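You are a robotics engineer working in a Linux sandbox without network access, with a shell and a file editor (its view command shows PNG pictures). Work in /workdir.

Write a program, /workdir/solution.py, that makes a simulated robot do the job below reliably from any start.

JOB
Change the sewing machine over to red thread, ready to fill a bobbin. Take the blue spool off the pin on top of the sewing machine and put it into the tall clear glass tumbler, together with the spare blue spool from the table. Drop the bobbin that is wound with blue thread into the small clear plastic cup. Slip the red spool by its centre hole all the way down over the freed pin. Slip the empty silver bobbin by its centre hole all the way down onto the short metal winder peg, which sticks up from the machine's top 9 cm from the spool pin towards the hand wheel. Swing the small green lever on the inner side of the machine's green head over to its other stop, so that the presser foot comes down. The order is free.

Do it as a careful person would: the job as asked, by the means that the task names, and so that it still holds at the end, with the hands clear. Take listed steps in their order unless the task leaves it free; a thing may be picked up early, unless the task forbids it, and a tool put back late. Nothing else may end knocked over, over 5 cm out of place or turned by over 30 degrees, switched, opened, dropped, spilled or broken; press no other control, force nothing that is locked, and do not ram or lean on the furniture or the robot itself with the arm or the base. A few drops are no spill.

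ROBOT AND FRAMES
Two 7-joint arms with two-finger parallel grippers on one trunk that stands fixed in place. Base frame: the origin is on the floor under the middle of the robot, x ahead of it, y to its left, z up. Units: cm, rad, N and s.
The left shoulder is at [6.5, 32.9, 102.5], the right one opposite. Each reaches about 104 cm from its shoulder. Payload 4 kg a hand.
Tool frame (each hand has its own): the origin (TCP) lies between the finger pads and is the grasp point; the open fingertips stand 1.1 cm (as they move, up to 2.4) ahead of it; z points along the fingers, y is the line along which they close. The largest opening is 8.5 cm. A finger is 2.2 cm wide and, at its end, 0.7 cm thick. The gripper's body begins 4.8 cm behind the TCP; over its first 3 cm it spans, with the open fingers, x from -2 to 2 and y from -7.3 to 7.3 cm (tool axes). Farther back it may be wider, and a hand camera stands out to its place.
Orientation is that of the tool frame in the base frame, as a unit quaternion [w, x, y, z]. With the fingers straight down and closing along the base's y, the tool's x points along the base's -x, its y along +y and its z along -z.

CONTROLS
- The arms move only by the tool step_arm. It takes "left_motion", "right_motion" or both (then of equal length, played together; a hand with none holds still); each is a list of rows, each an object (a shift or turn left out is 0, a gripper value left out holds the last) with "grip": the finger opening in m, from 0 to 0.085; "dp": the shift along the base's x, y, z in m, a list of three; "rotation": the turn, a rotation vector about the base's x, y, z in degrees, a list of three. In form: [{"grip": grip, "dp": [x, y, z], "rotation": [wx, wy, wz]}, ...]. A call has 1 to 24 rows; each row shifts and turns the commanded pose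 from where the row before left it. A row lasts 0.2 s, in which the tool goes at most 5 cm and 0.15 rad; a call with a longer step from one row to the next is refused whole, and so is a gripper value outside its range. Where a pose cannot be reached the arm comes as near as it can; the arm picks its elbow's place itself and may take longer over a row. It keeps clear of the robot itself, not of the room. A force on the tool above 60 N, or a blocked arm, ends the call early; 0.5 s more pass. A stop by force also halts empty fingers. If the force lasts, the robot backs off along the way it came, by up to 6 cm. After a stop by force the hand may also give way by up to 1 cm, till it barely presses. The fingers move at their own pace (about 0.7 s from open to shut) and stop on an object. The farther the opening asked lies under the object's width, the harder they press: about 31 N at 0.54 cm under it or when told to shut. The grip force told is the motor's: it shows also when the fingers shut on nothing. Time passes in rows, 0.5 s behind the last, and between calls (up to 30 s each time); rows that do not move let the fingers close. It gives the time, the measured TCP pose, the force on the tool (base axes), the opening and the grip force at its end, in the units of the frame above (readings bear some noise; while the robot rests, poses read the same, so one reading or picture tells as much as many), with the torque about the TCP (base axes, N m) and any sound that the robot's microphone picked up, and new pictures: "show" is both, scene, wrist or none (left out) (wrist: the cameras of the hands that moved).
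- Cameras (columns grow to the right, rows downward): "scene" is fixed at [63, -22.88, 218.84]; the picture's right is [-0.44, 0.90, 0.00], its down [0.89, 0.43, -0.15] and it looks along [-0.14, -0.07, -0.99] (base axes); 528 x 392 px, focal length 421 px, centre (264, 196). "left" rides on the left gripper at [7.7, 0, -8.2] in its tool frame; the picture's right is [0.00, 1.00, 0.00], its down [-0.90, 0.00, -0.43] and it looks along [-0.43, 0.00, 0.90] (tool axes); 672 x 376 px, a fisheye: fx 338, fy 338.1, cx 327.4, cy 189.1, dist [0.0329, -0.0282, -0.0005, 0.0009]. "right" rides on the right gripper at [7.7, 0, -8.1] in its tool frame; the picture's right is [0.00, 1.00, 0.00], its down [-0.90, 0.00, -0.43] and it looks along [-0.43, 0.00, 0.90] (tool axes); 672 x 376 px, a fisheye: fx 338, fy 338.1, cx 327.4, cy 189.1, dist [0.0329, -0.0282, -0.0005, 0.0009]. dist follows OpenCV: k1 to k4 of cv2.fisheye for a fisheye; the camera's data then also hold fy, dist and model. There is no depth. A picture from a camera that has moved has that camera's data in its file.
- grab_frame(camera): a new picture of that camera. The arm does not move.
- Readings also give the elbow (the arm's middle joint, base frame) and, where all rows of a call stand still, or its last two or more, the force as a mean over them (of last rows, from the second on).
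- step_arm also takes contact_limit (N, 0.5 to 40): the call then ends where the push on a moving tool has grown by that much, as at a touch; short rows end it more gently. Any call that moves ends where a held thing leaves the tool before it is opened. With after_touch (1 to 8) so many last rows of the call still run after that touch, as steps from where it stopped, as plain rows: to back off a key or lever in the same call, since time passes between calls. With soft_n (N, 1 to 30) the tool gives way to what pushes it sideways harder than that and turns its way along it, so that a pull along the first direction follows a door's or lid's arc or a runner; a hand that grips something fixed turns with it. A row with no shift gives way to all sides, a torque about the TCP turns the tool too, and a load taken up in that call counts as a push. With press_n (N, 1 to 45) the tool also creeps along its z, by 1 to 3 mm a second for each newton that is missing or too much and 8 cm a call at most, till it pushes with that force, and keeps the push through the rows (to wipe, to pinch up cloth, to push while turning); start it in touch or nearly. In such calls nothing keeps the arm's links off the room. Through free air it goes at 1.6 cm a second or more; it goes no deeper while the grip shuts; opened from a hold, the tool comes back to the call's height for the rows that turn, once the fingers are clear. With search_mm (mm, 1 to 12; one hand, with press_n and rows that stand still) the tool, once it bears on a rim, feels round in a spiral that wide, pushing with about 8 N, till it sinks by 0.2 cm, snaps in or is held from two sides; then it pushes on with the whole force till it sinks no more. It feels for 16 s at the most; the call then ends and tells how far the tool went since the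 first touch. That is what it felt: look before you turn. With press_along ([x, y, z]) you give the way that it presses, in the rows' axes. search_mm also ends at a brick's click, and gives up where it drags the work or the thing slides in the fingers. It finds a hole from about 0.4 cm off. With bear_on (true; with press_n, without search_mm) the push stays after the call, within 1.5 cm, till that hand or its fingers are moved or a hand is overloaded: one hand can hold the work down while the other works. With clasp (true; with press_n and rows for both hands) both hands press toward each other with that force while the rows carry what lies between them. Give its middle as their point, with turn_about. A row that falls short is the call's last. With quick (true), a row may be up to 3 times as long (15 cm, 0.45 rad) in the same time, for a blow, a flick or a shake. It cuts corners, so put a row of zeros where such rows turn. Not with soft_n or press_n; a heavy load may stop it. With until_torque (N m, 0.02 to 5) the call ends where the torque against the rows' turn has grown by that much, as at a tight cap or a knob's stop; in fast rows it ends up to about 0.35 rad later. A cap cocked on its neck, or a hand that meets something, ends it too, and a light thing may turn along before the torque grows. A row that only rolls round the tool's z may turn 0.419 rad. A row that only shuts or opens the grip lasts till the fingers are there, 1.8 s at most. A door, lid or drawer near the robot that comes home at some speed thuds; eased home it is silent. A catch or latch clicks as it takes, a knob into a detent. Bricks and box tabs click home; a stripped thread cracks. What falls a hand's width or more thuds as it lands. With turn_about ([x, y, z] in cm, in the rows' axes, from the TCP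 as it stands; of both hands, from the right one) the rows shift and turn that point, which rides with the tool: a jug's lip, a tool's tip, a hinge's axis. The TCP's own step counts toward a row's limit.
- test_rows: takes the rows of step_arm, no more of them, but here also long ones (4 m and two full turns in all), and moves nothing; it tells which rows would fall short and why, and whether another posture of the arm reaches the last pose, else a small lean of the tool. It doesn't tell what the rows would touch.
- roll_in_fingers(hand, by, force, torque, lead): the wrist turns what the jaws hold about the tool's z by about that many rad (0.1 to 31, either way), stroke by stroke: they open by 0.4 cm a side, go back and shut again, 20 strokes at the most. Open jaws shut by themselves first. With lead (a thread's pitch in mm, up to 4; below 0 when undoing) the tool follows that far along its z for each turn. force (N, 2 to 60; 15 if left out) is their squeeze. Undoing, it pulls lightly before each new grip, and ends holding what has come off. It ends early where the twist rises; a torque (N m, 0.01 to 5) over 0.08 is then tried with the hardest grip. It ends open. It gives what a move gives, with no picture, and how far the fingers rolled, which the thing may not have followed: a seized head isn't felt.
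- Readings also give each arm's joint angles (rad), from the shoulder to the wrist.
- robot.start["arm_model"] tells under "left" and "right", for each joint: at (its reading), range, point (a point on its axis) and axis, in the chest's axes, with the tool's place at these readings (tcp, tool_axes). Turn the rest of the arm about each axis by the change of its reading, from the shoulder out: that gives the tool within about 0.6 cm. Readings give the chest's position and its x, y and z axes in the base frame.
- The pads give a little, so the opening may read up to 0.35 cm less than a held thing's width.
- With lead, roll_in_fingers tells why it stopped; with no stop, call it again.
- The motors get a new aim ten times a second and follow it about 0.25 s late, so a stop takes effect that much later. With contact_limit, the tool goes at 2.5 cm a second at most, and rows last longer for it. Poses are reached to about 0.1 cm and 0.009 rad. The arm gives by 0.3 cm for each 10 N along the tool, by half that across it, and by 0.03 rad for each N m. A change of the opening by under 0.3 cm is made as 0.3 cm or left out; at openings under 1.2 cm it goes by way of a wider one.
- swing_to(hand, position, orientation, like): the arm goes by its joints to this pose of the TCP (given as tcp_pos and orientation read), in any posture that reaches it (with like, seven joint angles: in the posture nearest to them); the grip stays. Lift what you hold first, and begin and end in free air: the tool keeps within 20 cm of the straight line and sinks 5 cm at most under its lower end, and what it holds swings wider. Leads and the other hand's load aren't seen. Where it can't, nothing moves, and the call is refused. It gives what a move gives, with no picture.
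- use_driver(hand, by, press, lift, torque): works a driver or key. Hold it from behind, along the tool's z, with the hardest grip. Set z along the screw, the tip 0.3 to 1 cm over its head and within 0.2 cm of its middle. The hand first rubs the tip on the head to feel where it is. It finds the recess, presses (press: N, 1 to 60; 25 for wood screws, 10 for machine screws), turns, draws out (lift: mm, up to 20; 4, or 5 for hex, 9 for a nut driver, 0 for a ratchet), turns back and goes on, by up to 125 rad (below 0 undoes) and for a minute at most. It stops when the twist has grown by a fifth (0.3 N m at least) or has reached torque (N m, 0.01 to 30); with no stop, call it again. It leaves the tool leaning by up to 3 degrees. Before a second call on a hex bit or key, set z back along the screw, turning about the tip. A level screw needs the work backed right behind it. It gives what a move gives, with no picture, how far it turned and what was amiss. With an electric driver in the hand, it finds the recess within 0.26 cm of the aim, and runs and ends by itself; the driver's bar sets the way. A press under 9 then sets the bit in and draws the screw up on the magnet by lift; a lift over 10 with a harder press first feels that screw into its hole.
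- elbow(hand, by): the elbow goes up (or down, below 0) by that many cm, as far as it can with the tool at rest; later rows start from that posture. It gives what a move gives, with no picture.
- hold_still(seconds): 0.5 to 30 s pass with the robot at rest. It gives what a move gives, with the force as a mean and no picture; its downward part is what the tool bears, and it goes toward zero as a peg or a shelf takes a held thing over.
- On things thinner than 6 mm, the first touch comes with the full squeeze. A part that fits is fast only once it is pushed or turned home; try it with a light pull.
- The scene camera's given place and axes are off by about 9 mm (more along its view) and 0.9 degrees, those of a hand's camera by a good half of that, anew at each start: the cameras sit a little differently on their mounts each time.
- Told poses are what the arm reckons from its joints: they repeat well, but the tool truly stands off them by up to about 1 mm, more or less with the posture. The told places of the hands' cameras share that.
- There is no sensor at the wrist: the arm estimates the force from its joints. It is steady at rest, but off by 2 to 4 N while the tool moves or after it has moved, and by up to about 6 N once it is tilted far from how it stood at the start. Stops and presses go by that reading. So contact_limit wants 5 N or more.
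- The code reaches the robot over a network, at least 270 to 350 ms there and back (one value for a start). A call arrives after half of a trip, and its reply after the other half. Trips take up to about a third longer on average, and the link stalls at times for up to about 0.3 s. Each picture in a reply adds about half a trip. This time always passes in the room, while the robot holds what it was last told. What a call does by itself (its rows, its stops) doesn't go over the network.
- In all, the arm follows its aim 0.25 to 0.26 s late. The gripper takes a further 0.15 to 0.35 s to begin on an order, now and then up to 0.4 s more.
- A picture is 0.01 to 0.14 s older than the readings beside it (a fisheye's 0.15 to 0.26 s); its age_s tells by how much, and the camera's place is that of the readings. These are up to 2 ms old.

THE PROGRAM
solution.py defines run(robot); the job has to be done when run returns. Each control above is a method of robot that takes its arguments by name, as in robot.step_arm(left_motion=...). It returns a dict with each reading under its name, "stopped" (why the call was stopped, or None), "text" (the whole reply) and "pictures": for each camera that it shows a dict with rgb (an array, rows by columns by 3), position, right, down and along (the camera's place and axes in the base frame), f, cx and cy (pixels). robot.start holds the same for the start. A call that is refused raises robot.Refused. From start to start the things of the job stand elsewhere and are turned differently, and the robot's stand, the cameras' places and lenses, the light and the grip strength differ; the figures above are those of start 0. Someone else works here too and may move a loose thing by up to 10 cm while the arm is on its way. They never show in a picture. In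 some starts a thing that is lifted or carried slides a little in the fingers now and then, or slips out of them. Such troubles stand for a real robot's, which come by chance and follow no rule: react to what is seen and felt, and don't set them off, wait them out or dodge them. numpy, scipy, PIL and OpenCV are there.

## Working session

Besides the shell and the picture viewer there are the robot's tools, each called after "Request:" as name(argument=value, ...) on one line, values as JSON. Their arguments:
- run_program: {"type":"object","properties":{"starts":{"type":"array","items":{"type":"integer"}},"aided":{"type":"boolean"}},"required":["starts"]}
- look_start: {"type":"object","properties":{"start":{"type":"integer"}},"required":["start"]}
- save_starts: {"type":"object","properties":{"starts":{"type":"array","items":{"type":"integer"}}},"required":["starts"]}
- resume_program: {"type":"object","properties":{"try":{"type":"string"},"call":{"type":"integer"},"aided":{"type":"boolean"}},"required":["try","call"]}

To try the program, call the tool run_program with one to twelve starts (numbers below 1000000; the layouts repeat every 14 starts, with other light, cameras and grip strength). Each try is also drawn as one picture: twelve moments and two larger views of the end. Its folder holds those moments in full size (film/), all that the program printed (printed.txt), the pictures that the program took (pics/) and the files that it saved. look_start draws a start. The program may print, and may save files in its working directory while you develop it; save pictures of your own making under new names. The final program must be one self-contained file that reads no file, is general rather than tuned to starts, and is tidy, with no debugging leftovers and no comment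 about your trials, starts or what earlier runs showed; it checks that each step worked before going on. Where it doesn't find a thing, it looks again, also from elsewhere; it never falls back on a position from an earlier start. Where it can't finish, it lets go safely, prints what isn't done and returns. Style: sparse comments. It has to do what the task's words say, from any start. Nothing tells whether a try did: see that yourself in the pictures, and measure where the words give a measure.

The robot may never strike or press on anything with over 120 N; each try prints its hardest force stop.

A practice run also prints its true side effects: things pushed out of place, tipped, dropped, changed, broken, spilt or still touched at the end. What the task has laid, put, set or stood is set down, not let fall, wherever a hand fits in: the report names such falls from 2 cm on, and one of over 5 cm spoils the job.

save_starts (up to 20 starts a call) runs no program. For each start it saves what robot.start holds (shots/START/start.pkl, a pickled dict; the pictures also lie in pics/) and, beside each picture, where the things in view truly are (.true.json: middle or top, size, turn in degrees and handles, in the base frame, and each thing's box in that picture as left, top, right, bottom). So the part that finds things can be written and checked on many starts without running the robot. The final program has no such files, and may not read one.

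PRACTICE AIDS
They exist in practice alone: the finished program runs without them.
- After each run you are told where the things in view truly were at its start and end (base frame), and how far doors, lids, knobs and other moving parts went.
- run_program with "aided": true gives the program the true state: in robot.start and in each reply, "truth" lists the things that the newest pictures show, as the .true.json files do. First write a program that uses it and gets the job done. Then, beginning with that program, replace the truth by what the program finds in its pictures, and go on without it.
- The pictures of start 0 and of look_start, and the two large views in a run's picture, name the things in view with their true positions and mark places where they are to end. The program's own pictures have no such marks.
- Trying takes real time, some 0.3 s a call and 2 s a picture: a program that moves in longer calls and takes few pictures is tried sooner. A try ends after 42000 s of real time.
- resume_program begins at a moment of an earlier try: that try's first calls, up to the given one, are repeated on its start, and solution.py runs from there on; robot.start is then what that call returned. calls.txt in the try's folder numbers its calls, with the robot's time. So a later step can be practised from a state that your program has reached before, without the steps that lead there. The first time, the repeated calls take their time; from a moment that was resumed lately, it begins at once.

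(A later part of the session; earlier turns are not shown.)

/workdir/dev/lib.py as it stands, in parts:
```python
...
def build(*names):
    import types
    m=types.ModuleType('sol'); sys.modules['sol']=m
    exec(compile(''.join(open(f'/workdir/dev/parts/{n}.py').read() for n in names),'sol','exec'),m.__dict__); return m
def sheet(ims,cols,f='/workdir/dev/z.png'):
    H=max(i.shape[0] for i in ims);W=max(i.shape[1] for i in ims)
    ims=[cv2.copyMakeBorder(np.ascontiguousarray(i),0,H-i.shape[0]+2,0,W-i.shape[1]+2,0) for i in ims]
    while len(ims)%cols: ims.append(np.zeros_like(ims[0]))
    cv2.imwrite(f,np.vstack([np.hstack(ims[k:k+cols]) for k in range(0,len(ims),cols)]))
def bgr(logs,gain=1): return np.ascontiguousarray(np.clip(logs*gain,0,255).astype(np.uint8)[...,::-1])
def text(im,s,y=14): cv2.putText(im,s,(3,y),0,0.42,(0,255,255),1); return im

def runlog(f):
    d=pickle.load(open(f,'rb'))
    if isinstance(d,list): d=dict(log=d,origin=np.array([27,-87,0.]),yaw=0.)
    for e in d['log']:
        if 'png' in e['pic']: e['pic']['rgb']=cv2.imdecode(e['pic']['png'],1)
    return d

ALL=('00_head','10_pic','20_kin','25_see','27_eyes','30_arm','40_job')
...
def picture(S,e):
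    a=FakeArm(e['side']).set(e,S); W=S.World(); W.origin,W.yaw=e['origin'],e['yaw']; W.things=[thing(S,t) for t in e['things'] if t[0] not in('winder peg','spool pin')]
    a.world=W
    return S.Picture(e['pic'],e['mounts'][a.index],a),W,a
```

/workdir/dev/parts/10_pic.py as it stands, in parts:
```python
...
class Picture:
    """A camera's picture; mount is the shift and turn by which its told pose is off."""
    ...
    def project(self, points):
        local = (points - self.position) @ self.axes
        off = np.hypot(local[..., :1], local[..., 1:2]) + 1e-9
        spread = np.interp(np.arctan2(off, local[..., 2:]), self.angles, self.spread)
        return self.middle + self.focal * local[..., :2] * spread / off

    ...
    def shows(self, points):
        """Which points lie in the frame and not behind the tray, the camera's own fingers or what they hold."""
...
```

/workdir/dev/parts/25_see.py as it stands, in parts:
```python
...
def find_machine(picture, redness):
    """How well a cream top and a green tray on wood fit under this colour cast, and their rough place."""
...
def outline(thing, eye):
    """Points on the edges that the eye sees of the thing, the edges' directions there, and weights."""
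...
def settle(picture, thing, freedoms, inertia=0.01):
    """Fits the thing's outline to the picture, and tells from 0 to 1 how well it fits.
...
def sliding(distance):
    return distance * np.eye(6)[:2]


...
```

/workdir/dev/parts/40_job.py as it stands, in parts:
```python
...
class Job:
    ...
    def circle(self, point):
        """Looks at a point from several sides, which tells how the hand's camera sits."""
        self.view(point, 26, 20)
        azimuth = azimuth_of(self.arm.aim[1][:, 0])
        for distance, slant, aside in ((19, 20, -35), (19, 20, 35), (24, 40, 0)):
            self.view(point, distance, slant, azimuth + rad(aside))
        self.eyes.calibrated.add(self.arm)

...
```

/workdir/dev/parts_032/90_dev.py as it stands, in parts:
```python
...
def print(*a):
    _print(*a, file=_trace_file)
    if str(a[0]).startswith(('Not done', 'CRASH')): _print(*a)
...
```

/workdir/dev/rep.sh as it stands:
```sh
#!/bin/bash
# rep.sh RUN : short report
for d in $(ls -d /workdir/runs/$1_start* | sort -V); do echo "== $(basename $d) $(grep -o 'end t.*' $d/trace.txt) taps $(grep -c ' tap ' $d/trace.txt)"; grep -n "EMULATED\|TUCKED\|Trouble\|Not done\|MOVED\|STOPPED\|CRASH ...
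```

Request:
run_program(starts=[1001,1002,1003,1004,1005,1006,1007,1008])

```text
start 1001: the program ran to its end; ended at 333 s after 191 calls; force stops 0; side effects: none; picture: runs/036_start1001/film.png
truly, at the start (base frame, cm): thread spool middle [46.0, 77.1, 111.5], turned -135.0 degrees; tumbler middle [13.9, 66.4, 84.6], turned 39.0 degrees; thread spool middle [8.3, 75.0, 82.5], turned -147.0 degrees; bobbin middle [4.7, 84.6, 80.6], turned -107.0 degrees; dosing cup middle [-1.8, 75.0, 82.6], turned 14.0 degrees; thread spool middle [24.5, 56.7, 82.5], turned 173.0 degrees; spool pin top [46.0, 77.1, 109.1], turned -45.0 degrees; bobbin middle [16.8, 56.4, 80.6], turned 165.0 degrees; bobbin winder top [50.6, 69.6, 109.4], turned -45.0 degrees; presser foot lever middle [31.4, 80.5, 97.7], turned to 50.0 degrees (shut 0.0, open 50.0); sewing machine run button middle [26.3, 84.2, 98.5], slid to -0.0 (shut 0.0, open 0.3); bobbin winder slider middle [46.2, 69.9, 109.8], slid to 0.0 (shut 0.0, open 2.0); sewing machine speed dial middle [45.5, 63.2, 99.0], turned to 55.0 degrees (shut 0.0, open 110.0); bobbin cover middle [26.7, 84.0, 87.6], slid to 0.0 (shut 0.0, open 3.6); sewing machine middle [35.2, 79.0, 96.7], turned -45.0 degrees; bobbin winder spindle middle [50.6, 69.6, 109.7], turned to 0.0 degrees (shut 0.0, open 360.0)
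truly, at the end (base frame, cm): thread spool middle [12.5, 66.9, 83.7], turned -27.0 degrees; tumbler middle [13.9, 66.4, 84.6], turned 39.0 degrees; thread spool middle [15.4, 65.9, 83.7], turned -133.0 degrees; bobbin middle [-1.7, 74.0, 81.0], turned -146.0 degrees; dosing cup middle [-1.8, 75.0, 82.6], turned 14.0 degrees; thread spool middle [46.0, 77.1, 111.5], turned 122.0 degrees; spool pin top [46.0, 77.1, 109.1], turned -45.0 degrees; bobbin middle [50.6, 69.7, 110.0], turned 105.0 degrees; bobbin winder top [50.6, 69.7, 109.4], turned -42.0 degrees; presser foot lever middle [31.5, 80.6, 96.0], turned to -0.0 degrees (shut 0.0, open 50.0); sewing machine run button middle [26.3, 84.2, 98.5], slid to -0.0 (shut 0.0, open 0.3); bobbin winder slider middle [46.2, 69.9, 109.8], slid to 0.0 (shut 0.0, open 2.0); sewing machine speed dial middle [45.5, 63.2, 99.0], turned to 55.0 degrees (shut 0.0, open 110.0); bobbin cover middle [26.7, 84.0, 87.6], slid to 0.0 (shut 0.0, open 3.6); sewing machine middle [35.2, 79.0, 96.7], turned -45.0 degrees; bobbin winder spindle middle [50.6, 69.7, 109.7], turned to 2.7 degrees (shut 0.0, open 360.0)
truly, parts that move: presser foot lever turns from 0 (shut) to 50 (open) degrees: 50 at the start, -0 to 50 on the way, -0 at the end; sewing machine run button slides from 0 (shut) to 3 (open) mm: -0 at the start, -0 to -0 on the way, -0 at the end; bobbin winder slider slides from 0 (shut) to 20 (open) mm: 0 at the start, 0 to 0 on the way, 0 at the end; sewing machine speed dial turns from 0 (shut) to 110 (open) degrees: 55 at the start, 55 to 55 on the way, 55 at the end; bobbin cover slides from 0 (shut) to 36 (open) mm: 0 at the start, 0 to 0 on the way, 0 at the end; bobbin winder spindle turns from 0 (shut) to 360 (open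) degrees: 0 at the start, -0.1 to 2.8 on the way, 2.7 at the end; sewing machine hand wheel turns from 0 (shut) to 360 (open) degrees: -0 at the start, -0 to -0 on the way, 0 at the end; sewing machine power switch turns from 0 (shut) to 50 (open) degrees: -0 at the start, -0 to -0 on the way, -0 at the end

start 1002: the program ran to its end; ended at 377 s after 209 calls; force stops 0; side effects: none; picture: runs/036_start1002/film.png
truly, at the start (base frame, cm): thread spool middle [12.0, -92.0, 111.5], turned 90.0 degrees; tumbler middle [29.2, -58.9, 84.6], turned 178.0 degrees; thread spool middle [40.1, -63.0, 82.5], turned -115.0 degrees; bobbin middle [45.0, -68.3, 80.6], turned -1.0 degrees; dosing cup middle [52.4, -68.5, 82.6], turned 57.0 degrees; thread spool middle [10.5, -64.2, 82.5], turned 152.0 degrees; spool pin top [12.0, -92.0, 109.1], turned 180.0 degrees; bobbin middle [19.2, -62.3, 80.6], turned -15.0 degrees; bobbin winder top [3.5, -90.0, 109.4], turned 180.0 degrees; presser foot lever middle [24.7, -84.1, 97.7], turned to 50.0 degrees (shut 0.0, open 50.0); bobbin winder slider middle [6.8, -87.1, 109.8], slid to 0.0 (shut 0.0, open 2.0); sewing machine speed dial middle [2.5, -81.9, 99.0], turned to 55.0 degrees (shut 0.0, open 110.0); bobbin winder spindle middle [3.5, -90.0, 109.7], turned to 0.0 degrees (shut 0.0, open 360.0); sewing machine hand wheel middle [-5.4, -90.0, 102.5], turned to -0.0 degrees (shut 0.0, open 360.0); sewing machine power switch middle [-0.5, -81.9, 90.5], turned to -0.0 degrees (shut 0.0, open 50.0); sewing machine middle [21.0, -85.8, 96.7], turned 180.0 degrees
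truly, at the end (base frame, cm): thread spool middle [28.5, -60.2, 83.7], turned 67.0 degrees; tumbler middle [29.2, -58.9, 84.6], turned 178.0 degrees; thread spool middle [29.6, -57.5, 83.7], turned -145.0 degrees; bobbin middle [51.8, -69.6, 81.0], turned 17.0 degrees; dosing cup middle [52.4, -68.5, 82.6], turned 57.0 degrees; thread spool middle [12.1, -92.1, 111.5], turned -164.0 degrees; spool pin top [12.0, -92.0, 109.1], turned -180.0 degrees; bobbin middle [3.5, -90.0, 110.0], turned -104.0 degrees; bobbin winder top [3.5, -90.0, 109.4], turned 176.0 degrees; presser foot lever middle [24.7, -84.2, 96.0], turned to -0.0 degrees (shut 0.0, open 50.0); bobbin winder slider middle [6.8, -87.1, 109.8], slid to 0.0 (shut 0.0, open 2.0); sewing machine speed dial middle [2.5, -81.9, 99.0], turned to 55.0 degrees (shut 0.0, open 110.0); bobbin winder spindle middle [3.5, -90.0, 109.7], turned to -3.7 degrees (shut 0.0, open 360.0); sewing machine hand wheel middle [-5.4, -90.0, 102.5], turned to 0.0 degrees (shut 0.0, open 360.0); sewing machine power switch middle [-0.5, -81.9, 90.5], turned to -0.0 degrees (shut 0.0, open 50.0); sewing machine middle [21.0, -85.8, 96.7], turned -180.0 degrees
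truly, parts that move: presser foot lever turns from 0 (shut) to 50 (open) degrees: 50 at the start, -0 to 50 on the way, -0 at the end; bobbin winder slider slides from 0 (shut) to 20 (open) mm: 0 at the start, 0 to 0 on the way, 0 at the end; sewing machine speed dial turns from 0 (shut) to 110 (open) degrees: 55 at the start, 55 to 55 on the way, 55 at the end; bobbin winder spindle turns from 0 (shut) to 360 (open) degrees: 0 at the start, -3.7 to 0 on the way, -3.7 at the end; sewing machine hand wheel turns from 0 (shut) to 360 (open) degrees: -0 at the start, -0 to -0 on the way, 0 at the end; sewing machine power switch turns from 0 (shut) to 50 (open) degrees: -0 at the start, -0 to -0 on the way, -0 at the end; sewing machine run button slides from 0 (shut) to 3 (open) mm: -0 at the start, -0 to -0 on the way, -0 at the end; bobbin cover slides from 0 (shut) to 36 (open) mm: 0 at the start, 0 to 0 on the way, 0 at the end

start 1003: the program ran to its end; ended at 10 s after 5 calls; force stops 0; side effects: none; picture: runs/036_start1003/film.png
truly, at the start (base frame, cm): thread spool middle [57.0, -57.0, 111.5], turned 90.0 degrees; tumbler middle [67.5, -25.2, 84.6], turned 85.0 degrees; thread spool middle [82.1, -20.3, 82.5], turned -95.0 degrees; bobbin middle [91.1, -32.7, 80.6], turned 154.0 degrees; dosing cup middle [93.5, -24.2, 82.6], turned 66.0 degrees; thread spool middle [57.6, -34.5, 82.5], turned -27.0 degrees; spool pin top [57.0, -57.0, 109.1], turned 180.0 degrees; bobbin middle [60.5, -27.0, 80.6], turned 9.0 degrees; bobbin winder top [48.5, -55.0, 109.4], turned 180.0 degrees; presser foot lever middle [69.7, -49.1, 97.7], turned to 50.0 degrees (shut 0.0, open 50.0); sewing machine hand wheel middle [39.6, -55.0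, 102.5], turned to -0.0 degrees (shut 0.0, open 360.0); sewing machine plug middle [35.0, -83.7, 100.0], turned -180.0 degrees; bobbin winder spindle middle [48.5, -55.0, 109.7], turned to 0.0 degrees (shut 0.0, open 360.0); sewing machine cord middle [38.2, -76.4, 84.1]; bobbin winder slider middle [51.8, -52.1, 109.8], slid to 0.0 (shut 0.0, open 2.0); sewing machine speed dial middle [47.5, -46.9, 99.0], turned to 55.0 degrees (shut 0.0, open 110.0)
truly, at the end (base frame, cm): thread spool middle [57.0, -57.0, 111.5], turned 90.0 degrees; tumbler middle [67.5, -25.2, 84.6], turned 85.0 degrees; thread spool middle [82.1, -20.3, 82.5], turned -95.0 degrees; bobbin middle [91.1, -32.7, 80.6], turned 154.0 degrees; dosing cup middle [93.5, -24.2, 82.6], turned 66.0 degrees; thread spool middle [57.6, -34.5, 82.5], turned -27.0 degrees; spool pin top [57.0, -57.0, 109.1], turned 180.0 degrees; bobbin middle [60.5, -27.0, 80.6], turned 9.0 degrees; bobbin winder top [48.5, -55.0, 109.4], turned 180.0 degrees; presser foot lever middle [69.7, -49.1, 97.7], turned to 50.0 degrees (shut 0.0, open 50.0); sewing machine hand wheel middle [39.6, -55.0, 102.5], turned to -0.0 degrees (shut 0.0, open 360.0); sewing machine plug middle [35.0, -83.7, 100.0], turned -180.0 degrees; bobbin winder spindle middle [48.5, -55.0, 109.7], turned to 0.0 degrees (shut 0.0, open 360.0); sewing machine cord middle [38.2, -76.4, 84.1]; bobbin winder slider middle [51.8, -52.1, 109.8], slid to 0.0 (shut 0.0, open 2.0); sewing machine speed dial middle [47.5, -46.9, 99.0], turned to 55.0 degrees (shut 0.0, open 110.0)
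truly, parts that move: presser foot lever turns from 0 (shut) to 50 (open) degrees: 50 at the start, 50 to 50 on the way, 50 at the end; sewing machine hand wheel turns from 0 (shut) to 360 (open) degrees: -0 at the start, -0 to -0 on the way, -0 at the end; bobbin winder spindle turns from 0 (shut) to 360 (open) degrees: 0 at the start, 0 to 0 on the way, 0 at the end; bobbin winder slider slides from 0 (shut) to 20 (open) mm: 0 at the start, 0 to 0 on the way, 0 at the end; sewing machine speed dial turns from 0 (shut) to 110 (open) degrees: 55 at the start, 55 to 55 on the way, 55 at the end
Not done: spare blue spool into the tumbler
Not done: blue spool from the pin into the tumbler
Not done: red spool onto the pin
Not done: empty bobbin onto the winder peg
Not done: blue bobbin into the cup
Not done: presser foot down

start 1004: the program ran to its end; ended at 435 s after 222 calls; force stops 0; side effects: none; picture: runs/036_start1004/film.png
truly, at the start (base frame, cm): thread spool middle [80.6, -14.1, 111.5], turned 135.0 degrees; tumbler middle [68.7, 15.4, 84.6], turned 153.0 degrees; thread spool middle [76.5, 30.8, 82.5], turned -54.0 degrees; bobbin middle [88.4, 29.4, 80.6], turned -130.0 degrees; dosing cup middle [99.0, 26.2, 82.6], turned 51.0 degrees; thread spool middle [51.5, 3.0, 82.5], turned -108.0 degrees; spool pin top [80.6, -14.1, 109.1], turned -135.0 degrees; bobbin middle [63.6, 5.6, 80.6], turned -4.0 degrees; bobbin winder top [73.2, -18.7, 109.4], turned -135.0 degrees; presser foot lever middle [84.0, 0.4, 97.7], turned to 50.0 degrees (shut 0.0, open 50.0); sewing machine hand wheel middle [66.9, -25.1, 102.5], turned to -0.0 degrees (shut 0.0, open 360.0); bobbin winder spindle middle [73.2, -18.7, 109.7],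 turned to 0.0 degrees (shut 0.0, open 360.0); sewing machine speed dial middle [66.7, -13.7, 99.0], turned to 55.0 degrees (shut 0.0, open 110.0); bobbin winder slider middle [73.5, -14.4, 109.8], slid to 0.0 (shut 0.0, open 2.0); sewing machine power switch middle [64.6, -15.8, 90.5], turned to -0.0 degrees (shut 0.0, open 50.0); sewing machine plug middle [83.9, -48.6, 100.0], turned -135.0 degrees
truly, at the end (base frame, cm): thread spool middle [69.9, 16.3, 83.7], turned 150.0 degrees; tumbler middle [68.7, 15.4, 84.6], turned 152.0 degrees; thread spool middle [67.3, 14.6, 83.7], turned -51.0 degrees; bobbin middle [98.8, 26.5, 81.0], turned -146.0 degrees; dosing cup middle [99.0, 26.2, 82.6], turned 50.0 degrees; thread spool middle [80.7, -14.1, 111.5], turned -162.0 degrees; spool pin top [80.6, -14.1, 109.1], turned -135.0 degrees; bobbin middle [73.2, -18.7, 110.0], turned -14.0 degrees; bobbin winder top [73.2, -18.7, 109.4], turned -135.0 degrees; presser foot lever middle [84.1, 0.4, 96.0], turned to -0.0 degrees (shut 0.0, open 50.0); sewing machine hand wheel middle [66.9, -25.1, 102.5], turned to 0.0 degrees (shut 0.0, open 360.0); bobbin winder spindle middle [73.2, -18.7, 109.7], turned to 0.0 degrees (shut 0.0, open 360.0); sewing machine speed dial middle [66.7, -13.7, 99.0], turned to 55.0 degrees (shut 0.0, open 110.0); bobbin winder slider middle [73.5, -14.4, 109.8], slid to 0.0 (shut 0.0, open 2.0); sewing machine power switch middle [64.6, -15.8, 90.5], turned to -0.0 degrees (shut 0.0, open 50.0); sewing machine plug middle [83.9, -48.6, 100.0], turned -135.0 degrees
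truly, parts that move: presser foot lever turns from 0 (shut) to 50 (open) degrees: 50 at the start, -0 to 50 on the way, -0 at the end; sewing machine hand wheel turns from 0 (shut) to 360 (open) degrees: -0 at the start, -0 to -0 on the way, 0 at the end; bobbin winder spindle turns from 0 (shut) to 360 (open) degrees: 0 at the start, -0.7 to 2.7 on the way, 0 at the end; sewing machine speed dial turns from 0 (shut) to 110 (open) degrees: 55 at the start, 55 to 55 on the way, 55 at the end; bobbin winder slider slides from 0 (shut) to 20 (open) mm: 0 at the start, 0 to 0 on the way, 0 at the end; sewing machine power switch turns from 0 (shut) to 50 (open) degrees: -0 at the start, -0 to -0 on the way, -0 at the end; needle drawer slides from 0 (shut) to 336 (open) mm: 0 at the start, 0 to 0 on the way, 0 at the end; sewing machine run button slides from 0 (shut) to 3 (open) mm: -0 at the start, -0 to -0 on the way, -0 at the end

start 1005: the program ran to its end; ended at 354 s after 204 calls; force stops 0; side effects: none; picture: runs/036_start1005/film.png
truly, at the start (base frame, cm): thread spool middle [73.5, -14.1, 111.5], turned 135.0 degrees; tumbler middle [71.7, 33.9, 84.6], turned -149.0 degrees; thread spool middle [73.6, 21.6, 82.5], turned -148.0 degrees; bobbin middle [81.5, 25.7, 80.6], turned -144.0 degrees; dosing cup middle [85.8, 33.9, 82.6], turned -71.0 degrees; thread spool middle [48.3, 8.8, 82.5], turned -40.0 degrees; spool pin top [73.5, -14.1, 109.1], turned -135.0 degrees; bobbin middle [58.8, 10.7, 80.6], turned 119.0 degrees; bobbin winder top [66.1, -18.7, 109.4], turned -135.0 degrees; presser foot lever middle [76.9, 0.4, 97.7], turned to 50.0 degrees (shut 0.0, open 50.0); sewing machine hand wheel middle [59.8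, -25.1, 102.5], turned to -0.0 degrees (shut 0.0, open 360.0); bobbin winder spindle middle [66.1, -18.7, 109.7], turned to 0.0 degrees (shut 0.0, open 360.0); sewing machine speed dial middle [59.6, -13.7, 99.0], turned to 55.0 degrees (shut 0.0, open 110.0); bobbin winder slider middle [66.4, -14.4, 109.8], slid to 0.0 (shut 0.0, open 2.0); sewing machine power switch middle [57.6, -15.8, 90.5], turned to -0.0 degrees (shut 0.0, open 50.0); thimble middle [35.4, -7.1, 81.0], turned 135.0 degrees
truly, at the end (base frame, cm): thread spool middle [72.7, 32.7, 83.7], turned 132.0 degrees; tumbler middle [71.7, 34.0, 84.6], turned -149.0 degrees; thread spool middle [70.5, 35.1, 83.7], turned -133.0 degrees; bobbin middle [85.9, 33.6, 81.0], turned -124.0 degrees; dosing cup middle [85.8, 33.9, 82.6], turned -71.0 degrees; thread spool middle [73.5, -14.2, 111.5], turned 6.0 degrees; spool pin top [73.5, -14.1, 109.1], turned -135.0 degrees; bobbin middle [66.1, -18.7, 110.0], turned 106.0 degrees; bobbin winder top [66.1, -18.7, 109.4], turned -135.0 degrees; presser foot lever middle [77.0, 0.4, 96.0], turned to -0.0 degrees (shut 0.0, open 50.0); sewing machine hand wheel middle [59.8, -25.1, 102.5], turned to -0.0 degrees (shut 0.0, open 360.0); bobbin winder spindle middle [66.1, -18.7, 109.7], turned to 0.1 degrees (shut 0.0, open 360.0); sewing machine speed dial middle [59.6, -13.7, 99.0], turned to 55.0 degrees (shut 0.0, open 110.0); bobbin winder slider middle [66.4, -14.4, 109.8], slid to 0.0 (shut 0.0, open 2.0); sewing machine power switch middle [57.6, -15.8, 90.5], turned to -0.0 degrees (shut 0.0, open 50.0); thimble middle [35.4, -7.1, 81.0], turned 135.0 degrees
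truly, parts that move: presser foot lever turns from 0 (shut) to 50 (open) degrees: 50 at the start, -0 to 50 on the way, -0 at the end; sewing machine hand wheel turns from 0 (shut) to 360 (open) degrees: -0 at the start, -0 to -0 on the way, -0 at the end; bobbin winder spindle turns from 0 (shut) to 360 (open) degrees: 0 at the start, 0 to 0.4 on the way, 0.1 at the end; sewing machine speed dial turns from 0 (shut) to 110 (open) degrees: 55 at the start, 55 to 55 on the way, 55 at the end; bobbin winder slider slides from 0 (shut) to 20 (open) mm: 0 at the start, 0 to 0 on the way, 0 at the end; sewing machine power switch turns from 0 (shut) to 50 (open) degrees: -0 at the start, -0 to -0 on the way, -0 at the end; sewing machine run button slides from 0 (shut) to 3 (open) mm: -0 at the start, -0 to -0 on the way, -0 at the end; bobbin cover slides from 0 (shut) to 36 (open) mm: 0 at the start, 0 to 0 on the way, 0 at the end

start 1006: the program ran to its end; ended at 648 s after 371 calls; force stops 0; side effects: none; picture: runs/036_start1006/film.png
truly, at the start (base frame, cm): thread spool middle [47.0, -57.0, 111.5], turned 90.0 degrees; tumbler middle [60.5, -25.3, 84.6], turned 138.0 degrees; thread spool middle [74.6, -29.0, 82.5], turned -88.0 degrees; bobbin middle [78.9, -32.8, 80.6], turned 112.0 degrees; dosing cup middle [86.8, -39.4, 82.6], turned 63.0 degrees; thread spool middle [40.7, -26.5, 82.5], turned -130.0 degrees; spool pin top [47.0, -57.0, 109.1], turned 180.0 degrees; bobbin middle [49.0, -33.7, 80.6], turned 115.0 degrees; bobbin winder top [38.5, -55.0, 109.4], turned 180.0 degrees; presser foot lever middle [59.7, -49.1, 97.7], turned to 50.0 degrees (shut 0.0, open 50.0); sewing machine hand wheel middle [29.6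, -55.0, 102.5], turned to -0.0 degrees (shut 0.0, open 360.0); sewing machine plug middle [25.0, -83.7, 100.0], turned -180.0 degrees; bobbin winder spindle middle [38.5, -55.0, 109.7], turned to 0.0 degrees (shut 0.0, open 360.0); bobbin winder slider middle [41.8, -52.1, 109.8], slid to 0.0 (shut 0.0, open 2.0); sewing machine speed dial middle [37.5, -46.9, 99.0], turned to 55.0 degrees (shut 0.0, open 110.0); sewing machine cord middle [28.2, -76.4, 84.1]
truly, at the end (base frame, cm): thread spool middle [60.9, -26.8, 83.7], turned 75.0 degrees; tumbler middle [60.5, -25.3, 84.6], turned 139.0 degrees; thread spool middle [60.1, -23.8, 83.7], turned -108.0 degrees; bobbin middle [47.6, -27.0, 80.6], turned 60.0 degrees; dosing cup middle [86.8, -39.4, 82.6], turned 63.0 degrees; thread spool middle [47.1, -57.0, 111.5], turned -121.0 degrees; spool pin top [47.0, -57.0, 109.1], turned -180.0 degrees; bobbin middle [38.5, -55.0, 110.0], turned 119.0 degrees; bobbin winder top [38.5, -55.0, 109.4], turned 168.0 degrees; presser foot lever middle [59.7, -49.2, 96.0], turned to -0.0 degrees (shut 0.0, open 50.0); sewing machine hand wheel middle [29.6, -55.0, 102.5], turned to 0.0 degrees (shut 0.0, open 360.0); sewing machine plug middle [25.0, -83.7, 100.0], turned -180.0 degrees; bobbin winder slider middle [41.8, -52.1, 109.8], slid to 0.0 (shut 0.0, open 2.0); sewing machine speed dial middle [37.5, -46.9, 99.0], turned to 55.0 degrees (shut 0.0, open 110.0); sewing machine cord middle [28.2, -76.4, 84.1]; thread spool middle [41.1, -81.6, 130.5], turned -169.0 degrees
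truly, parts that move: presser foot lever turns from 0 (shut) to 50 (open) degrees: 50 at the start, -0 to 50 on the way, -0 at the end; sewing machine hand wheel turns from 0 (shut) to 360 (open) degrees: -0 at the start, -0 to -0 on the way, 0 at the end; bobbin winder spindle turns from 0 (shut) to 360 (open) degrees: 0 at the start, -12.1 to 0 on the way, -12.1 at the end; bobbin winder slider slides from 0 (shut) to 20 (open) mm: 0 at the start, 0 to 0 on the way, 0 at the end; sewing machine speed dial turns from 0 (shut) to 110 (open) degrees: 55 at the start, 55 to 55 on the way, 55 at the end; sewing machine power switch turns from 0 (shut) to 50 (open) degrees: -0 at the start, -0 to -0 on the way, -0 at the end; sewing machine run button slides from 0 (shut) to 3 (open) mm: -0 at the start, -0 to -0 on the way, -0 at the end; bobbin cover slides from 0 (shut) to 36 (open) mm: 0 at the start, 0 to 0 on the way, 0 at the end
Not done: blue bobbin into the cup

start 1007: the program ran to its end; ended at 440 s after 239 calls; force stops 0; side effects: none; picture: runs/036_start1007/film.png
truly, at the start (base frame, cm): thread spool middle [87.7, -21.2, 111.5], turned 135.0 degrees; tumbler middle [75.9, 14.1, 84.6], turned 149.0 degrees; thread spool middle [85.5, 18.6, 82.5], turned 148.0 degrees; bobbin middle [97.6, 19.4, 80.6], turned -147.0 degrees; dosing cup middle [89.9, 27.0, 82.6], turned -93.0 degrees; thread spool middle [61.8, -2.7, 82.5], turned 63.0 degrees; spool pin top [87.7, -21.2, 109.1], turned -135.0 degrees; bobbin middle [72.8, -1.0, 80.6], turned -108.0 degrees; bobbin winder top [80.3, -25.8, 109.4], turned -135.0 degrees; presser foot lever middle [91.1, -6.6, 97.7], turned to 50.0 degrees (shut 0.0, open 50.0); sewing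 machine hand wheel middle [73.9, -32.1, 102.5], turned to -0.0 degrees (shut 0.0, open 360.0); thimble middle [49.5, -14.1, 81.0], turned 135.0 degrees; sewing machine speed dial middle [73.8, -20.8, 99.0], turned to 55.0 degrees (shut 0.0, open 110.0); sewing machine power switch middle [71.7, -22.9, 90.5], turned to -0.0 degrees (shut 0.0, open 50.0); bobbin winder spindle middle [80.3, -25.8, 109.7], turned to 0.0 degrees (shut 0.0, open 360.0); bobbin winder slider middle [80.5, -21.4, 109.8], slid to 0.0 (shut 0.0, open 2.0)
truly, at the end (base frame, cm): thread spool middle [77.3, 14.3, 83.7], turned 139.0 degrees; tumbler middle [75.6, 14.0, 84.6], turned 145.0 degrees; thread spool middle [74.1, 14.1, 83.7], turned 154.0 degrees; bobbin middle [90.4, 26.8, 81.0], turned -127.0 degrees; dosing cup middle [89.9, 27.0, 82.6], turned -93.0 degrees; thread spool middle [87.7, -21.2, 111.5], turned 59.0 degrees; spool pin top [87.7, -21.2, 109.1], turned -135.0 degrees; bobbin middle [80.3, -25.8, 110.0], turned -120.0 degrees; bobbin winder top [80.3, -25.8, 109.4], turned -139.0 degrees; presser foot lever middle [91.2, -6.7, 96.0], turned to -0.0 degrees (shut 0.0, open 50.0); sewing machine hand wheel middle [73.9, -32.1, 102.5], turned to -0.0 degrees (shut 0.0, open 360.0); thimble middle [49.5, -14.1, 81.0], turned 135.0 degrees; sewing machine speed dial middle [73.8, -20.8, 99.0], turned to 55.0 degrees (shut 0.0, open 110.0); sewing machine power switch middle [71.7, -22.9, 90.5], turned to -0.0 degrees (shut 0.0, open 50.0); bobbin winder spindle middle [80.3, -25.8, 109.7], turned to -3.8 degrees (shut 0.0, open 360.0); bobbin winder slider middle [80.5, -21.4, 109.8], slid to 0.0 (shut 0.0, open 2.0)
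truly, parts that move: presser foot lever turns from 0 (shut) to 50 (open) degrees: 50 at the start, -0 to 50 on the way, -0 at the end; sewing machine hand wheel turns from 0 (shut) to 360 (open) degrees: -0 at the start, -0 to -0 on the way, -0 at the end; sewing machine speed dial turns from 0 (shut) to 110 (open) degrees: 55 at the start, 55 to 55 on the way, 55 at the end; sewing machine power switch turns from 0 (shut) to 50 (open) degrees: -0 at the start, -0 to -0 on the way, -0 at the end; bobbin winder spindle turns from 0 (shut) to 360 (open) degrees: 0 at the start, -3.8 to 0.2 on the way, -3.8 at the end; bobbin winder slider slides from 0 (shut) to 20 (open) mm: 0 at the start, 0 to 0 on the way, 0 at the end; needle drawer slides from 0 (shut) to 336 (open) mm: 0 at the start, 0 to 0 on the way, 0 at the end; sewing machine run button slides from 0 (shut) to 3 (open) mm: -0 at the start, -0 to -0 on the way, -0 at the end

start 1008: the program ran to its end; ended at 321 s after 194 calls; force stops 0; side effects: none; picture: runs/036_start1008/film.png
truly, at the start (base frame, cm): thread spool middle [52.0, -52.0, 111.5], turned 90.0 degrees; tumbler middle [88.9, -18.0, 84.6], turned 84.0 degrees; thread spool middle [78.2, -22.9, 82.5], turned -9.0 degrees; bobbin middle [85.1, -26.9, 80.6], turned -78.0 degrees; dosing cup middle [93.6, -37.4, 82.6], turned -104.0 degrees; thread spool middle [46.3, -19.3, 82.5], turned 103.0 degrees; spool pin top [52.0, -52.0, 109.1], turned 180.0 degrees; bobbin middle [57.9, -20.8, 80.6], turned 95.0 degrees; bobbin winder top [43.5, -50.0, 109.4], turned 180.0 degrees; presser foot lever middle [64.7, -44.1, 97.7], turned to 50.0 degrees (shut 0.0, open 50.0); sewing machine plug middle [30.0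, -78.7, 100.0], turned -180.0 degrees; sewing machine hand wheel middle [34.6, -50.0, 102.5], turned to -0.0 degrees (shut 0.0, open 360.0); bobbin winder spindle middle [43.5, -50.0, 109.7], turned to 0.0 degrees (shut 0.0, open 360.0); sewing machine cord middle [33.2, -71.4, 84.1]; bobbin winder slider middle [46.8, -47.1, 109.8], slid to 0.0 (shut 0.0, open 2.0); thread spool middle [46.1, -76.6, 130.5], turned -169.0 degrees
truly, at the end (base frame, cm): thread spool middle [90.4, -18.3, 83.7], turned 158.0 degrees; tumbler middle [88.9, -18.0, 84.6], turned 85.0 degrees; thread spool middle [87.3, -17.7, 83.7], turned 52.0 degrees; bobbin middle [92.8, -36.8, 81.3], turned -172.0 degrees; dosing cup middle [93.5, -37.4, 82.6], turned -104.0 degrees; thread spool middle [52.0, -51.9, 111.5], turned 97.0 degrees; spool pin top [52.0, -52.0, 109.1], turned -180.0 degrees; bobbin middle [43.5, -50.0, 110.0], turned 61.0 degrees; bobbin winder top [43.5, -50.0, 109.4], turned 177.0 degrees; presser foot lever middle [64.7, -44.2, 96.0], turned to -0.0 degrees (shut 0.0, open 50.0); sewing machine plug middle [30.0, -78.7, 100.0], turned -180.0 degrees; sewing machine hand wheel middle [34.6, -50.0, 102.5], turned to -0.0 degrees (shut 0.0, open 360.0); bobbin winder spindle middle [43.5, -50.0, 109.7], turned to -3.2 degrees (shut 0.0, open 360.0); sewing machine cord middle [33.2, -71.4, 84.1]; bobbin winder slider middle [46.8, -47.1, 109.8], slid to 0.0 (shut 0.0, open 2.0); thread spool middle [46.1, -76.6, 130.5], turned -169.0 degrees
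truly, parts that move: presser foot lever turns from 0 (shut) to 50 (open) degrees: 50 at the start, -0 to 50 on the way, -0 at the end; sewing machine hand wheel turns from 0 (shut) to 360 (open) degrees: -0 at the start, -0 to -0 on the way, -0 at the end; bobbin winder spindle turns from 0 (shut) to 360 (open) degrees: 0 at the start, -3.2 to 0 on the way, -3.2 at the end; bobbin winder slider slides from 0 (shut) to 20 (open) mm: 0 at the start, 0 to 0 on the way, 0 at the end; sewing machine speed dial turns from 0 (shut) to 110 (open) degrees: 55 at the start, 55 to 55 on the way, 55 at the end; sewing machine power switch turns from 0 (shut) to 50 (open) degrees: -0 at the start, -0 to -0 on the way, -0 at the end; needle drawer slides from 0 (shut) to 336 (open) mm: 0 at the start, 0 to 0 on the way, 0 at the end; sewing machine run button slides from 0 (shut) to 3 (open) mm: -0 at the start, -0 to -0 on the way, -0 at the end
```

```bash
cd /workdir/dev; ./rep.sh 036 30; cat ../runs/036_start1003/trace.txt | cut -c1-200; sed -n '/^drop_bobbin/,$p' ../runs/036_start1006/trace.txt | cut -c1-220 | head -70; ls ../runs/036_start1003/pics
```

```text
== 036_start1001 end t 333.0 taps 4
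== 036_start1002 end t 376.5 taps 8
== 036_start1003 end t 9.8 taps 0
2:Trouble: no clear way leads there
5:Trouble: no clear way leads there
8:Trouble: no clear way leads there
10:Trouble: no clear way leads there
12:Not done: spare blue spool into the tumbler
13:Not done: blue spool from the pin into the tumbler
14:Not done: red spool onto the pin
15:Not done: empty bobbin onto the winder peg
16:Not done: blue bobbin into the cup
17:Not done: presser foot down
== 036_start1004 end t 434.4 taps 6
39:   MOVED blue spool [-5.02 -2.26  0.  ]
42:   MOVED blue spool [-1.57 -0.6   0.  ]
== 036_start1005 end t 353.4 taps 5
== 036_start1006 end t 647.3 taps 8
150:Trouble: the cup has been moved
176:Trouble: the cup has been moved
206:Trouble: the cup has been moved
232:Trouble: the cup has been moved
258:Trouble: the cup has been moved
284:Trouble: the cup has been moved
295:Not done: blue bobbin into the cup
== 036_start1007 end t 439.7 taps 6
68:Trouble: the tumbler has been moved
== 036_start1008 end t 320.8 taps 5
survey t 0.0
Trouble: no clear way leads there
recover t 0.0
survey t 6.5
Trouble: no clear way leads there
recover t 6.5
survey t 7.6
Trouble: no clear way leads there
recover t 7.6
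Trouble: no clear way leads there
recover t 8.7
Not done: spare blue spool into the tumbler
Not done: blue spool from the pin into the tumbler
Not done: red spool onto the pin
Not done: empty bobbin onto the winder peg
Not done: blue bobbin into the cup
Not done: presser foot down
mounts [[0. 0. 0. 0. 0. 0.]
 [0. 0. 0. 0. 0. 0.]] end t 9.8
drop_bobbin t 293.6
    choose ([('r', 25), ('r', 35)], ('right', 25)) cpu0.2
pick blue bobbin right tilt25 t 293.6
    reach right az -39 q [ 0.04  0.84 -0.33  1.02  0.67  1.12 -1.17] cpu0.3
  [38] t301 fetch.pick.approach r cpu0.2: cup blue_bobbin yaw 44.1
  [39] t304 fetch.pick.approach r cpu0.3: blue_bobbin yaw 44.1
    feel False left [ 0.01 -0.   -0.03] cpu0.0
    load[40] [-0.48  0.01  2.18] pitch 25.0 change [-0.    0.01 -0.  ] -0.0 op 2.08
    reach right az -14 q [-0.21  0.94 -0.5   0.87  0.61  1.02 -0.5 ] cpu0.2
    load[41] [-0.44  0.08  2.2 ] pitch 25.0 change [0.04 0.07 0.02] 0.0 op 2.08
  [41] t314 run.drop_bobbin.approach r cpu0.2: cup yaw 44.1
    load[42] [-0.47  0.1   2.19] pitch 25.0 change [-0.02  0.02 -0.01] 0.0 op 2.08
  [42] t317 run.drop_bobbin.approach r cpu0.2: cup yaw 44.1
    feel False left [ 0.01 -0.01 -0.04] cpu0.0
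    load[43] [-0.48  0.04  2.18] pitch 25.0 change [-0.01 -0.06 -0.01] 0.0 op 2.08
  [43] t320 run.drop_bobbin.check_unmoved r cpu0.2: cup yaw 44.1
Trouble: the cup has been moved
recover t 320.3
set_down [-0. 30. 80.] t 323.1
    reach right az -59 q [ 0.03  0.42 -0.59  1.87  0.77  1.09 -2.06] cpu0.3
    load[44] [-0.46  0.09  2.19] pitch 25.0 change [0.02 0.05 0.01] 0.0 op 2.08
  [44] t332 recover.set_down.approach r cpu0.3: tumbler yaw 44.1
    load[45] [-0.47  0.05  2.19] pitch 25.0 change [-0.01 -0.04 -0.01] -0.0 op 2.08
  [45] t335 recover.set_down.approach r cpu0.3:  yaw 44.1
    creep True left [ 0.04 -0.03  0.93] lag [ 0.03 -0.03  0.25] F [-1.5 -2.2  6.5] cpu0.0
    let_go (array([ 47.61, -27.14,  79.93]), 3.08) cpu0.0
drop_bobbin t 348.9
    choose ([('r', 25)], ('right', 25)) cpu0.2
pick blue bobbin right tilt25 t 348.9
    reach right az -54 q [ 0.07  0.39 -0.64  1.91  0.77  1.09 -2.07] cpu0.3
  [46] t352 fetch.pick.approach r cpu0.2: tumbler blue_bobbin yaw 44.1
  [47] t355 fetch.pick.approach r cpu0.3: blue_bobbin yaw 44.1
    feel False left [-0.05 -0.04  0.03] cpu0.0
    load[48] [-0.5   0.05  2.17] pitch 25.0 change [-0.02  0.05 -0.01] 0.0 op 2.08
    reach right az -14 q [-0.14  0.91 -0.31  0.88  0.43  0.98 -0.43] cpu0.5
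    load[49] [-0.49  0.08  2.17] pitch 25.0 change [0.   0.04 0.  ] 0.0 op 2.08
  [49] t372 run.drop_bobbin.approach r cpu0.3: cup yaw 44.1
    load[50] [-0.47  0.1   2.19] pitch 25.0 change [0.02 0.01 0.01] 0.0 op 2.08
  [50] t375 run.drop_bobbin.approach r cpu0.3:  yaw 44.1
    feel False left [-0.01 -0.04 -0.03] cpu0.0
    load[51] [-0.45  0.02  2.19] pitch 25.0 change [ 0.02 -0.07  0.01] 0.0 op 2.08
  [51] t378 run.drop_bobbin.check_unmoved r cpu0.2: cup yaw 44.1
Trouble: the cup has been moved
recover t 378.4
set_down [-0. 30. 80.] t 381.1
    reach right az -59 q [ 0.47  0.35  0.01  1.9   0.55  0.94 -1.85] cpu0.3
    load[52] [-0.48  0.07  2.18] pitch 25.0 change [-0.02  0.05 -0.01] -0.0 op 2.08
  [52] t390 recover.set_down.approach r cpu0.3: tumbler yaw 44.1
    load[53] [-0.49  0.05  2.18] pitch 25.0 change [-0.01 -0.02 -0.01] -0.0 op 2.08
  [53] t393 recover.set_down.approach r cpu0.3:  yaw 44.1
    creep True left [0.05 0.05 1.04] lag [0.05 0.05 0.36] F [-1.1 -3.   6.8] cpu0.0
    let_go (array([ 47.6 , -27.17,  80.03]), 3.08) cpu0.0
lower_foot t 406.8
    reach right az -75 q [ 0.52  0.52  0.23  1.5   0.87  1.35 -1.95] cpu0.2
    feel False left [-0.01  0.12  0.27] cpu0.0
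    creep True left [-0.01  0.12  2.76] lag [-0.    0.13  0.65] F [ 1.  -1.9 10.4] cpu0.0
drop_bobbin t 424.6
    choose ([('r', 25)], ('right', 25)) cpu0.2
pick blue bobbin right tilt25 t 424.6
    reach right az -64 q [ 0.58  0.37  0.04  1.84  0.49  1.04 -1.96] cpu0.3
  [55] t430 fetch.pick.approach r cpu0.2: tumbler blue_bobbin yaw 44.1
  [56] t432 fetch.pick.approach r cpu0.3: blue_bobbin yaw 44.1
    feel False left [0.06 0.02 0.02] cpu0.0
    load[57] [-0.49  0.05  2.18] pitch 25.0 change [-0.01  0.05 -0.01] 0.0 op 2.08
    reach right az -14 q [-0.11  0.9  -0.22  0.88  0.34  0.96 -0.39] cpu0.2
    load[58] [-0.54  0.05  2.15] pitch 25.0 change [-0.05  0.   -0.02] 0.0 op 2.08
  [58] t445 run.drop_bobbin.approach r cpu0.2: cup yaw 44.1
    load[59] [-0.5   0.03  2.17] pitch 25.0 change [ 0.03 -0.02  0.02] -0.0 op 2.08
  [59] t447 run.drop_bobbin.approach r cpu0.3:  yaw 44.1
    feel False left [ 0.01 -0.05 -0.05] cpu0.0
000_left.json
000_left.png
000_right.json
000_right.png
000_scene.json
000_scene.png
001_scene.json
001_scene.png
```

```bash
cd /workdir/dev; cat ../runs/036_start1003/calls.txt; cat > f4.py <<'E'
from lib import *
S=build(*ALL)
L=runlog('../runs/036_start1003/log.pkl')['log']
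e=L[0]; P=S.Picture(e['pic'])
for c in (-0.07,0,0.07): print(S.find_machine(P,c))
ims=[bgr(P.rgb)]
for f,ks in (('036_start1006',(41,42,43,50,51)),('036_start1007',None)):
    L=runlog(f'../runs/{f}/log.pkl')['log']
    for k,e in enumerate(L):
        if (ks and k in ks) or (not ks and 'check_unm' in e['tag']):
            P,W,a=picture(S,e); name='cup' if 'drop' in e['tag'] else 'tumbler'
            v=[t for t in W.things if t.kind.name==name][0]
            th,fit=S.settle(P,v,S.sliding(0.25)); th2,fit2=S.settle(P,v,S.sliding(0.36)); sh=P.shows(S.outline(v,P.position)[0])
            print(f,k,name,round(fit,2),round(fit2,2),th.centre-v.centre,th2.centre-v.centre,sh.mean())
            im=bgr(P.rgb)
            for p in P.project(S.outline(th,P.position)[0][sh]): cv2.circle(im,tuple((p+.5).astype(int)),1,(0,255,0),-1)
            ims.append(text(im,f'{f} {k} {fit:.2f}'))
sheet(ims,3)
E
python3 f4.py
```

```text
1 0.2 s grab_frame
2 6.5 s step_arm
3 7.6 s step_arm
4 8.7 s step_arm
5 9.8 s step_arm
(np.float32(0.47966298), array([ 56., -52.,   0.]), np.float64(6.126105674500097))
(np.float32(0.59575427), array([ 55., -48.,   0.]), np.float64(5.916666164260777))
(np.float32(0.6019122), array([ 55., -48.,   0.]), np.float64(5.916666164260777))
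036_start1006 41 cup 0.79 0.79 [0.   0.02 0.  ] [0.   0.01 0.  ] 1.0
036_start1006 42 cup 0.73 0.73 [-0.09  0.01  0.  ] [-0.09  0.02  0.  ] 0.5
036_start1006 43 cup 0.48 0.5 [0.01 0.   0.  ] [ 0.01 -0.01  0.  ] 0.5833333333333334
036_start1006 50 cup 0.73 0.73 [-0.03 -0.01  0.  ] [-0.05 -0.01  0.  ] 0.5
036_start1006 51 cup 0.48 0.53 [-0.  0.  0.] [ 0.01 -0.    0.  ] 0.5416666666666666
036_start1007 20 tumbler 0.76 0.76 [ 0.03 -0.05  0.  ] [ 0.02 -0.05  0.  ] 0.6041666666666666
036_start1007 27 tumbler 0.0 0.0 [-0.2   0.04  0.  ] [-0.18  0.09  0.  ] 0.1875
036_start1007 35 tumbler 0.79 0.79 [-0.08  0.01  0.  ] [-0.08  0.02  0.  ] 0.5
036_start1007 57 cup 0.71 0.72 [-0.   -0.03  0.  ] [ 0.   -0.03  0.  ] 0.5208333333333334
```

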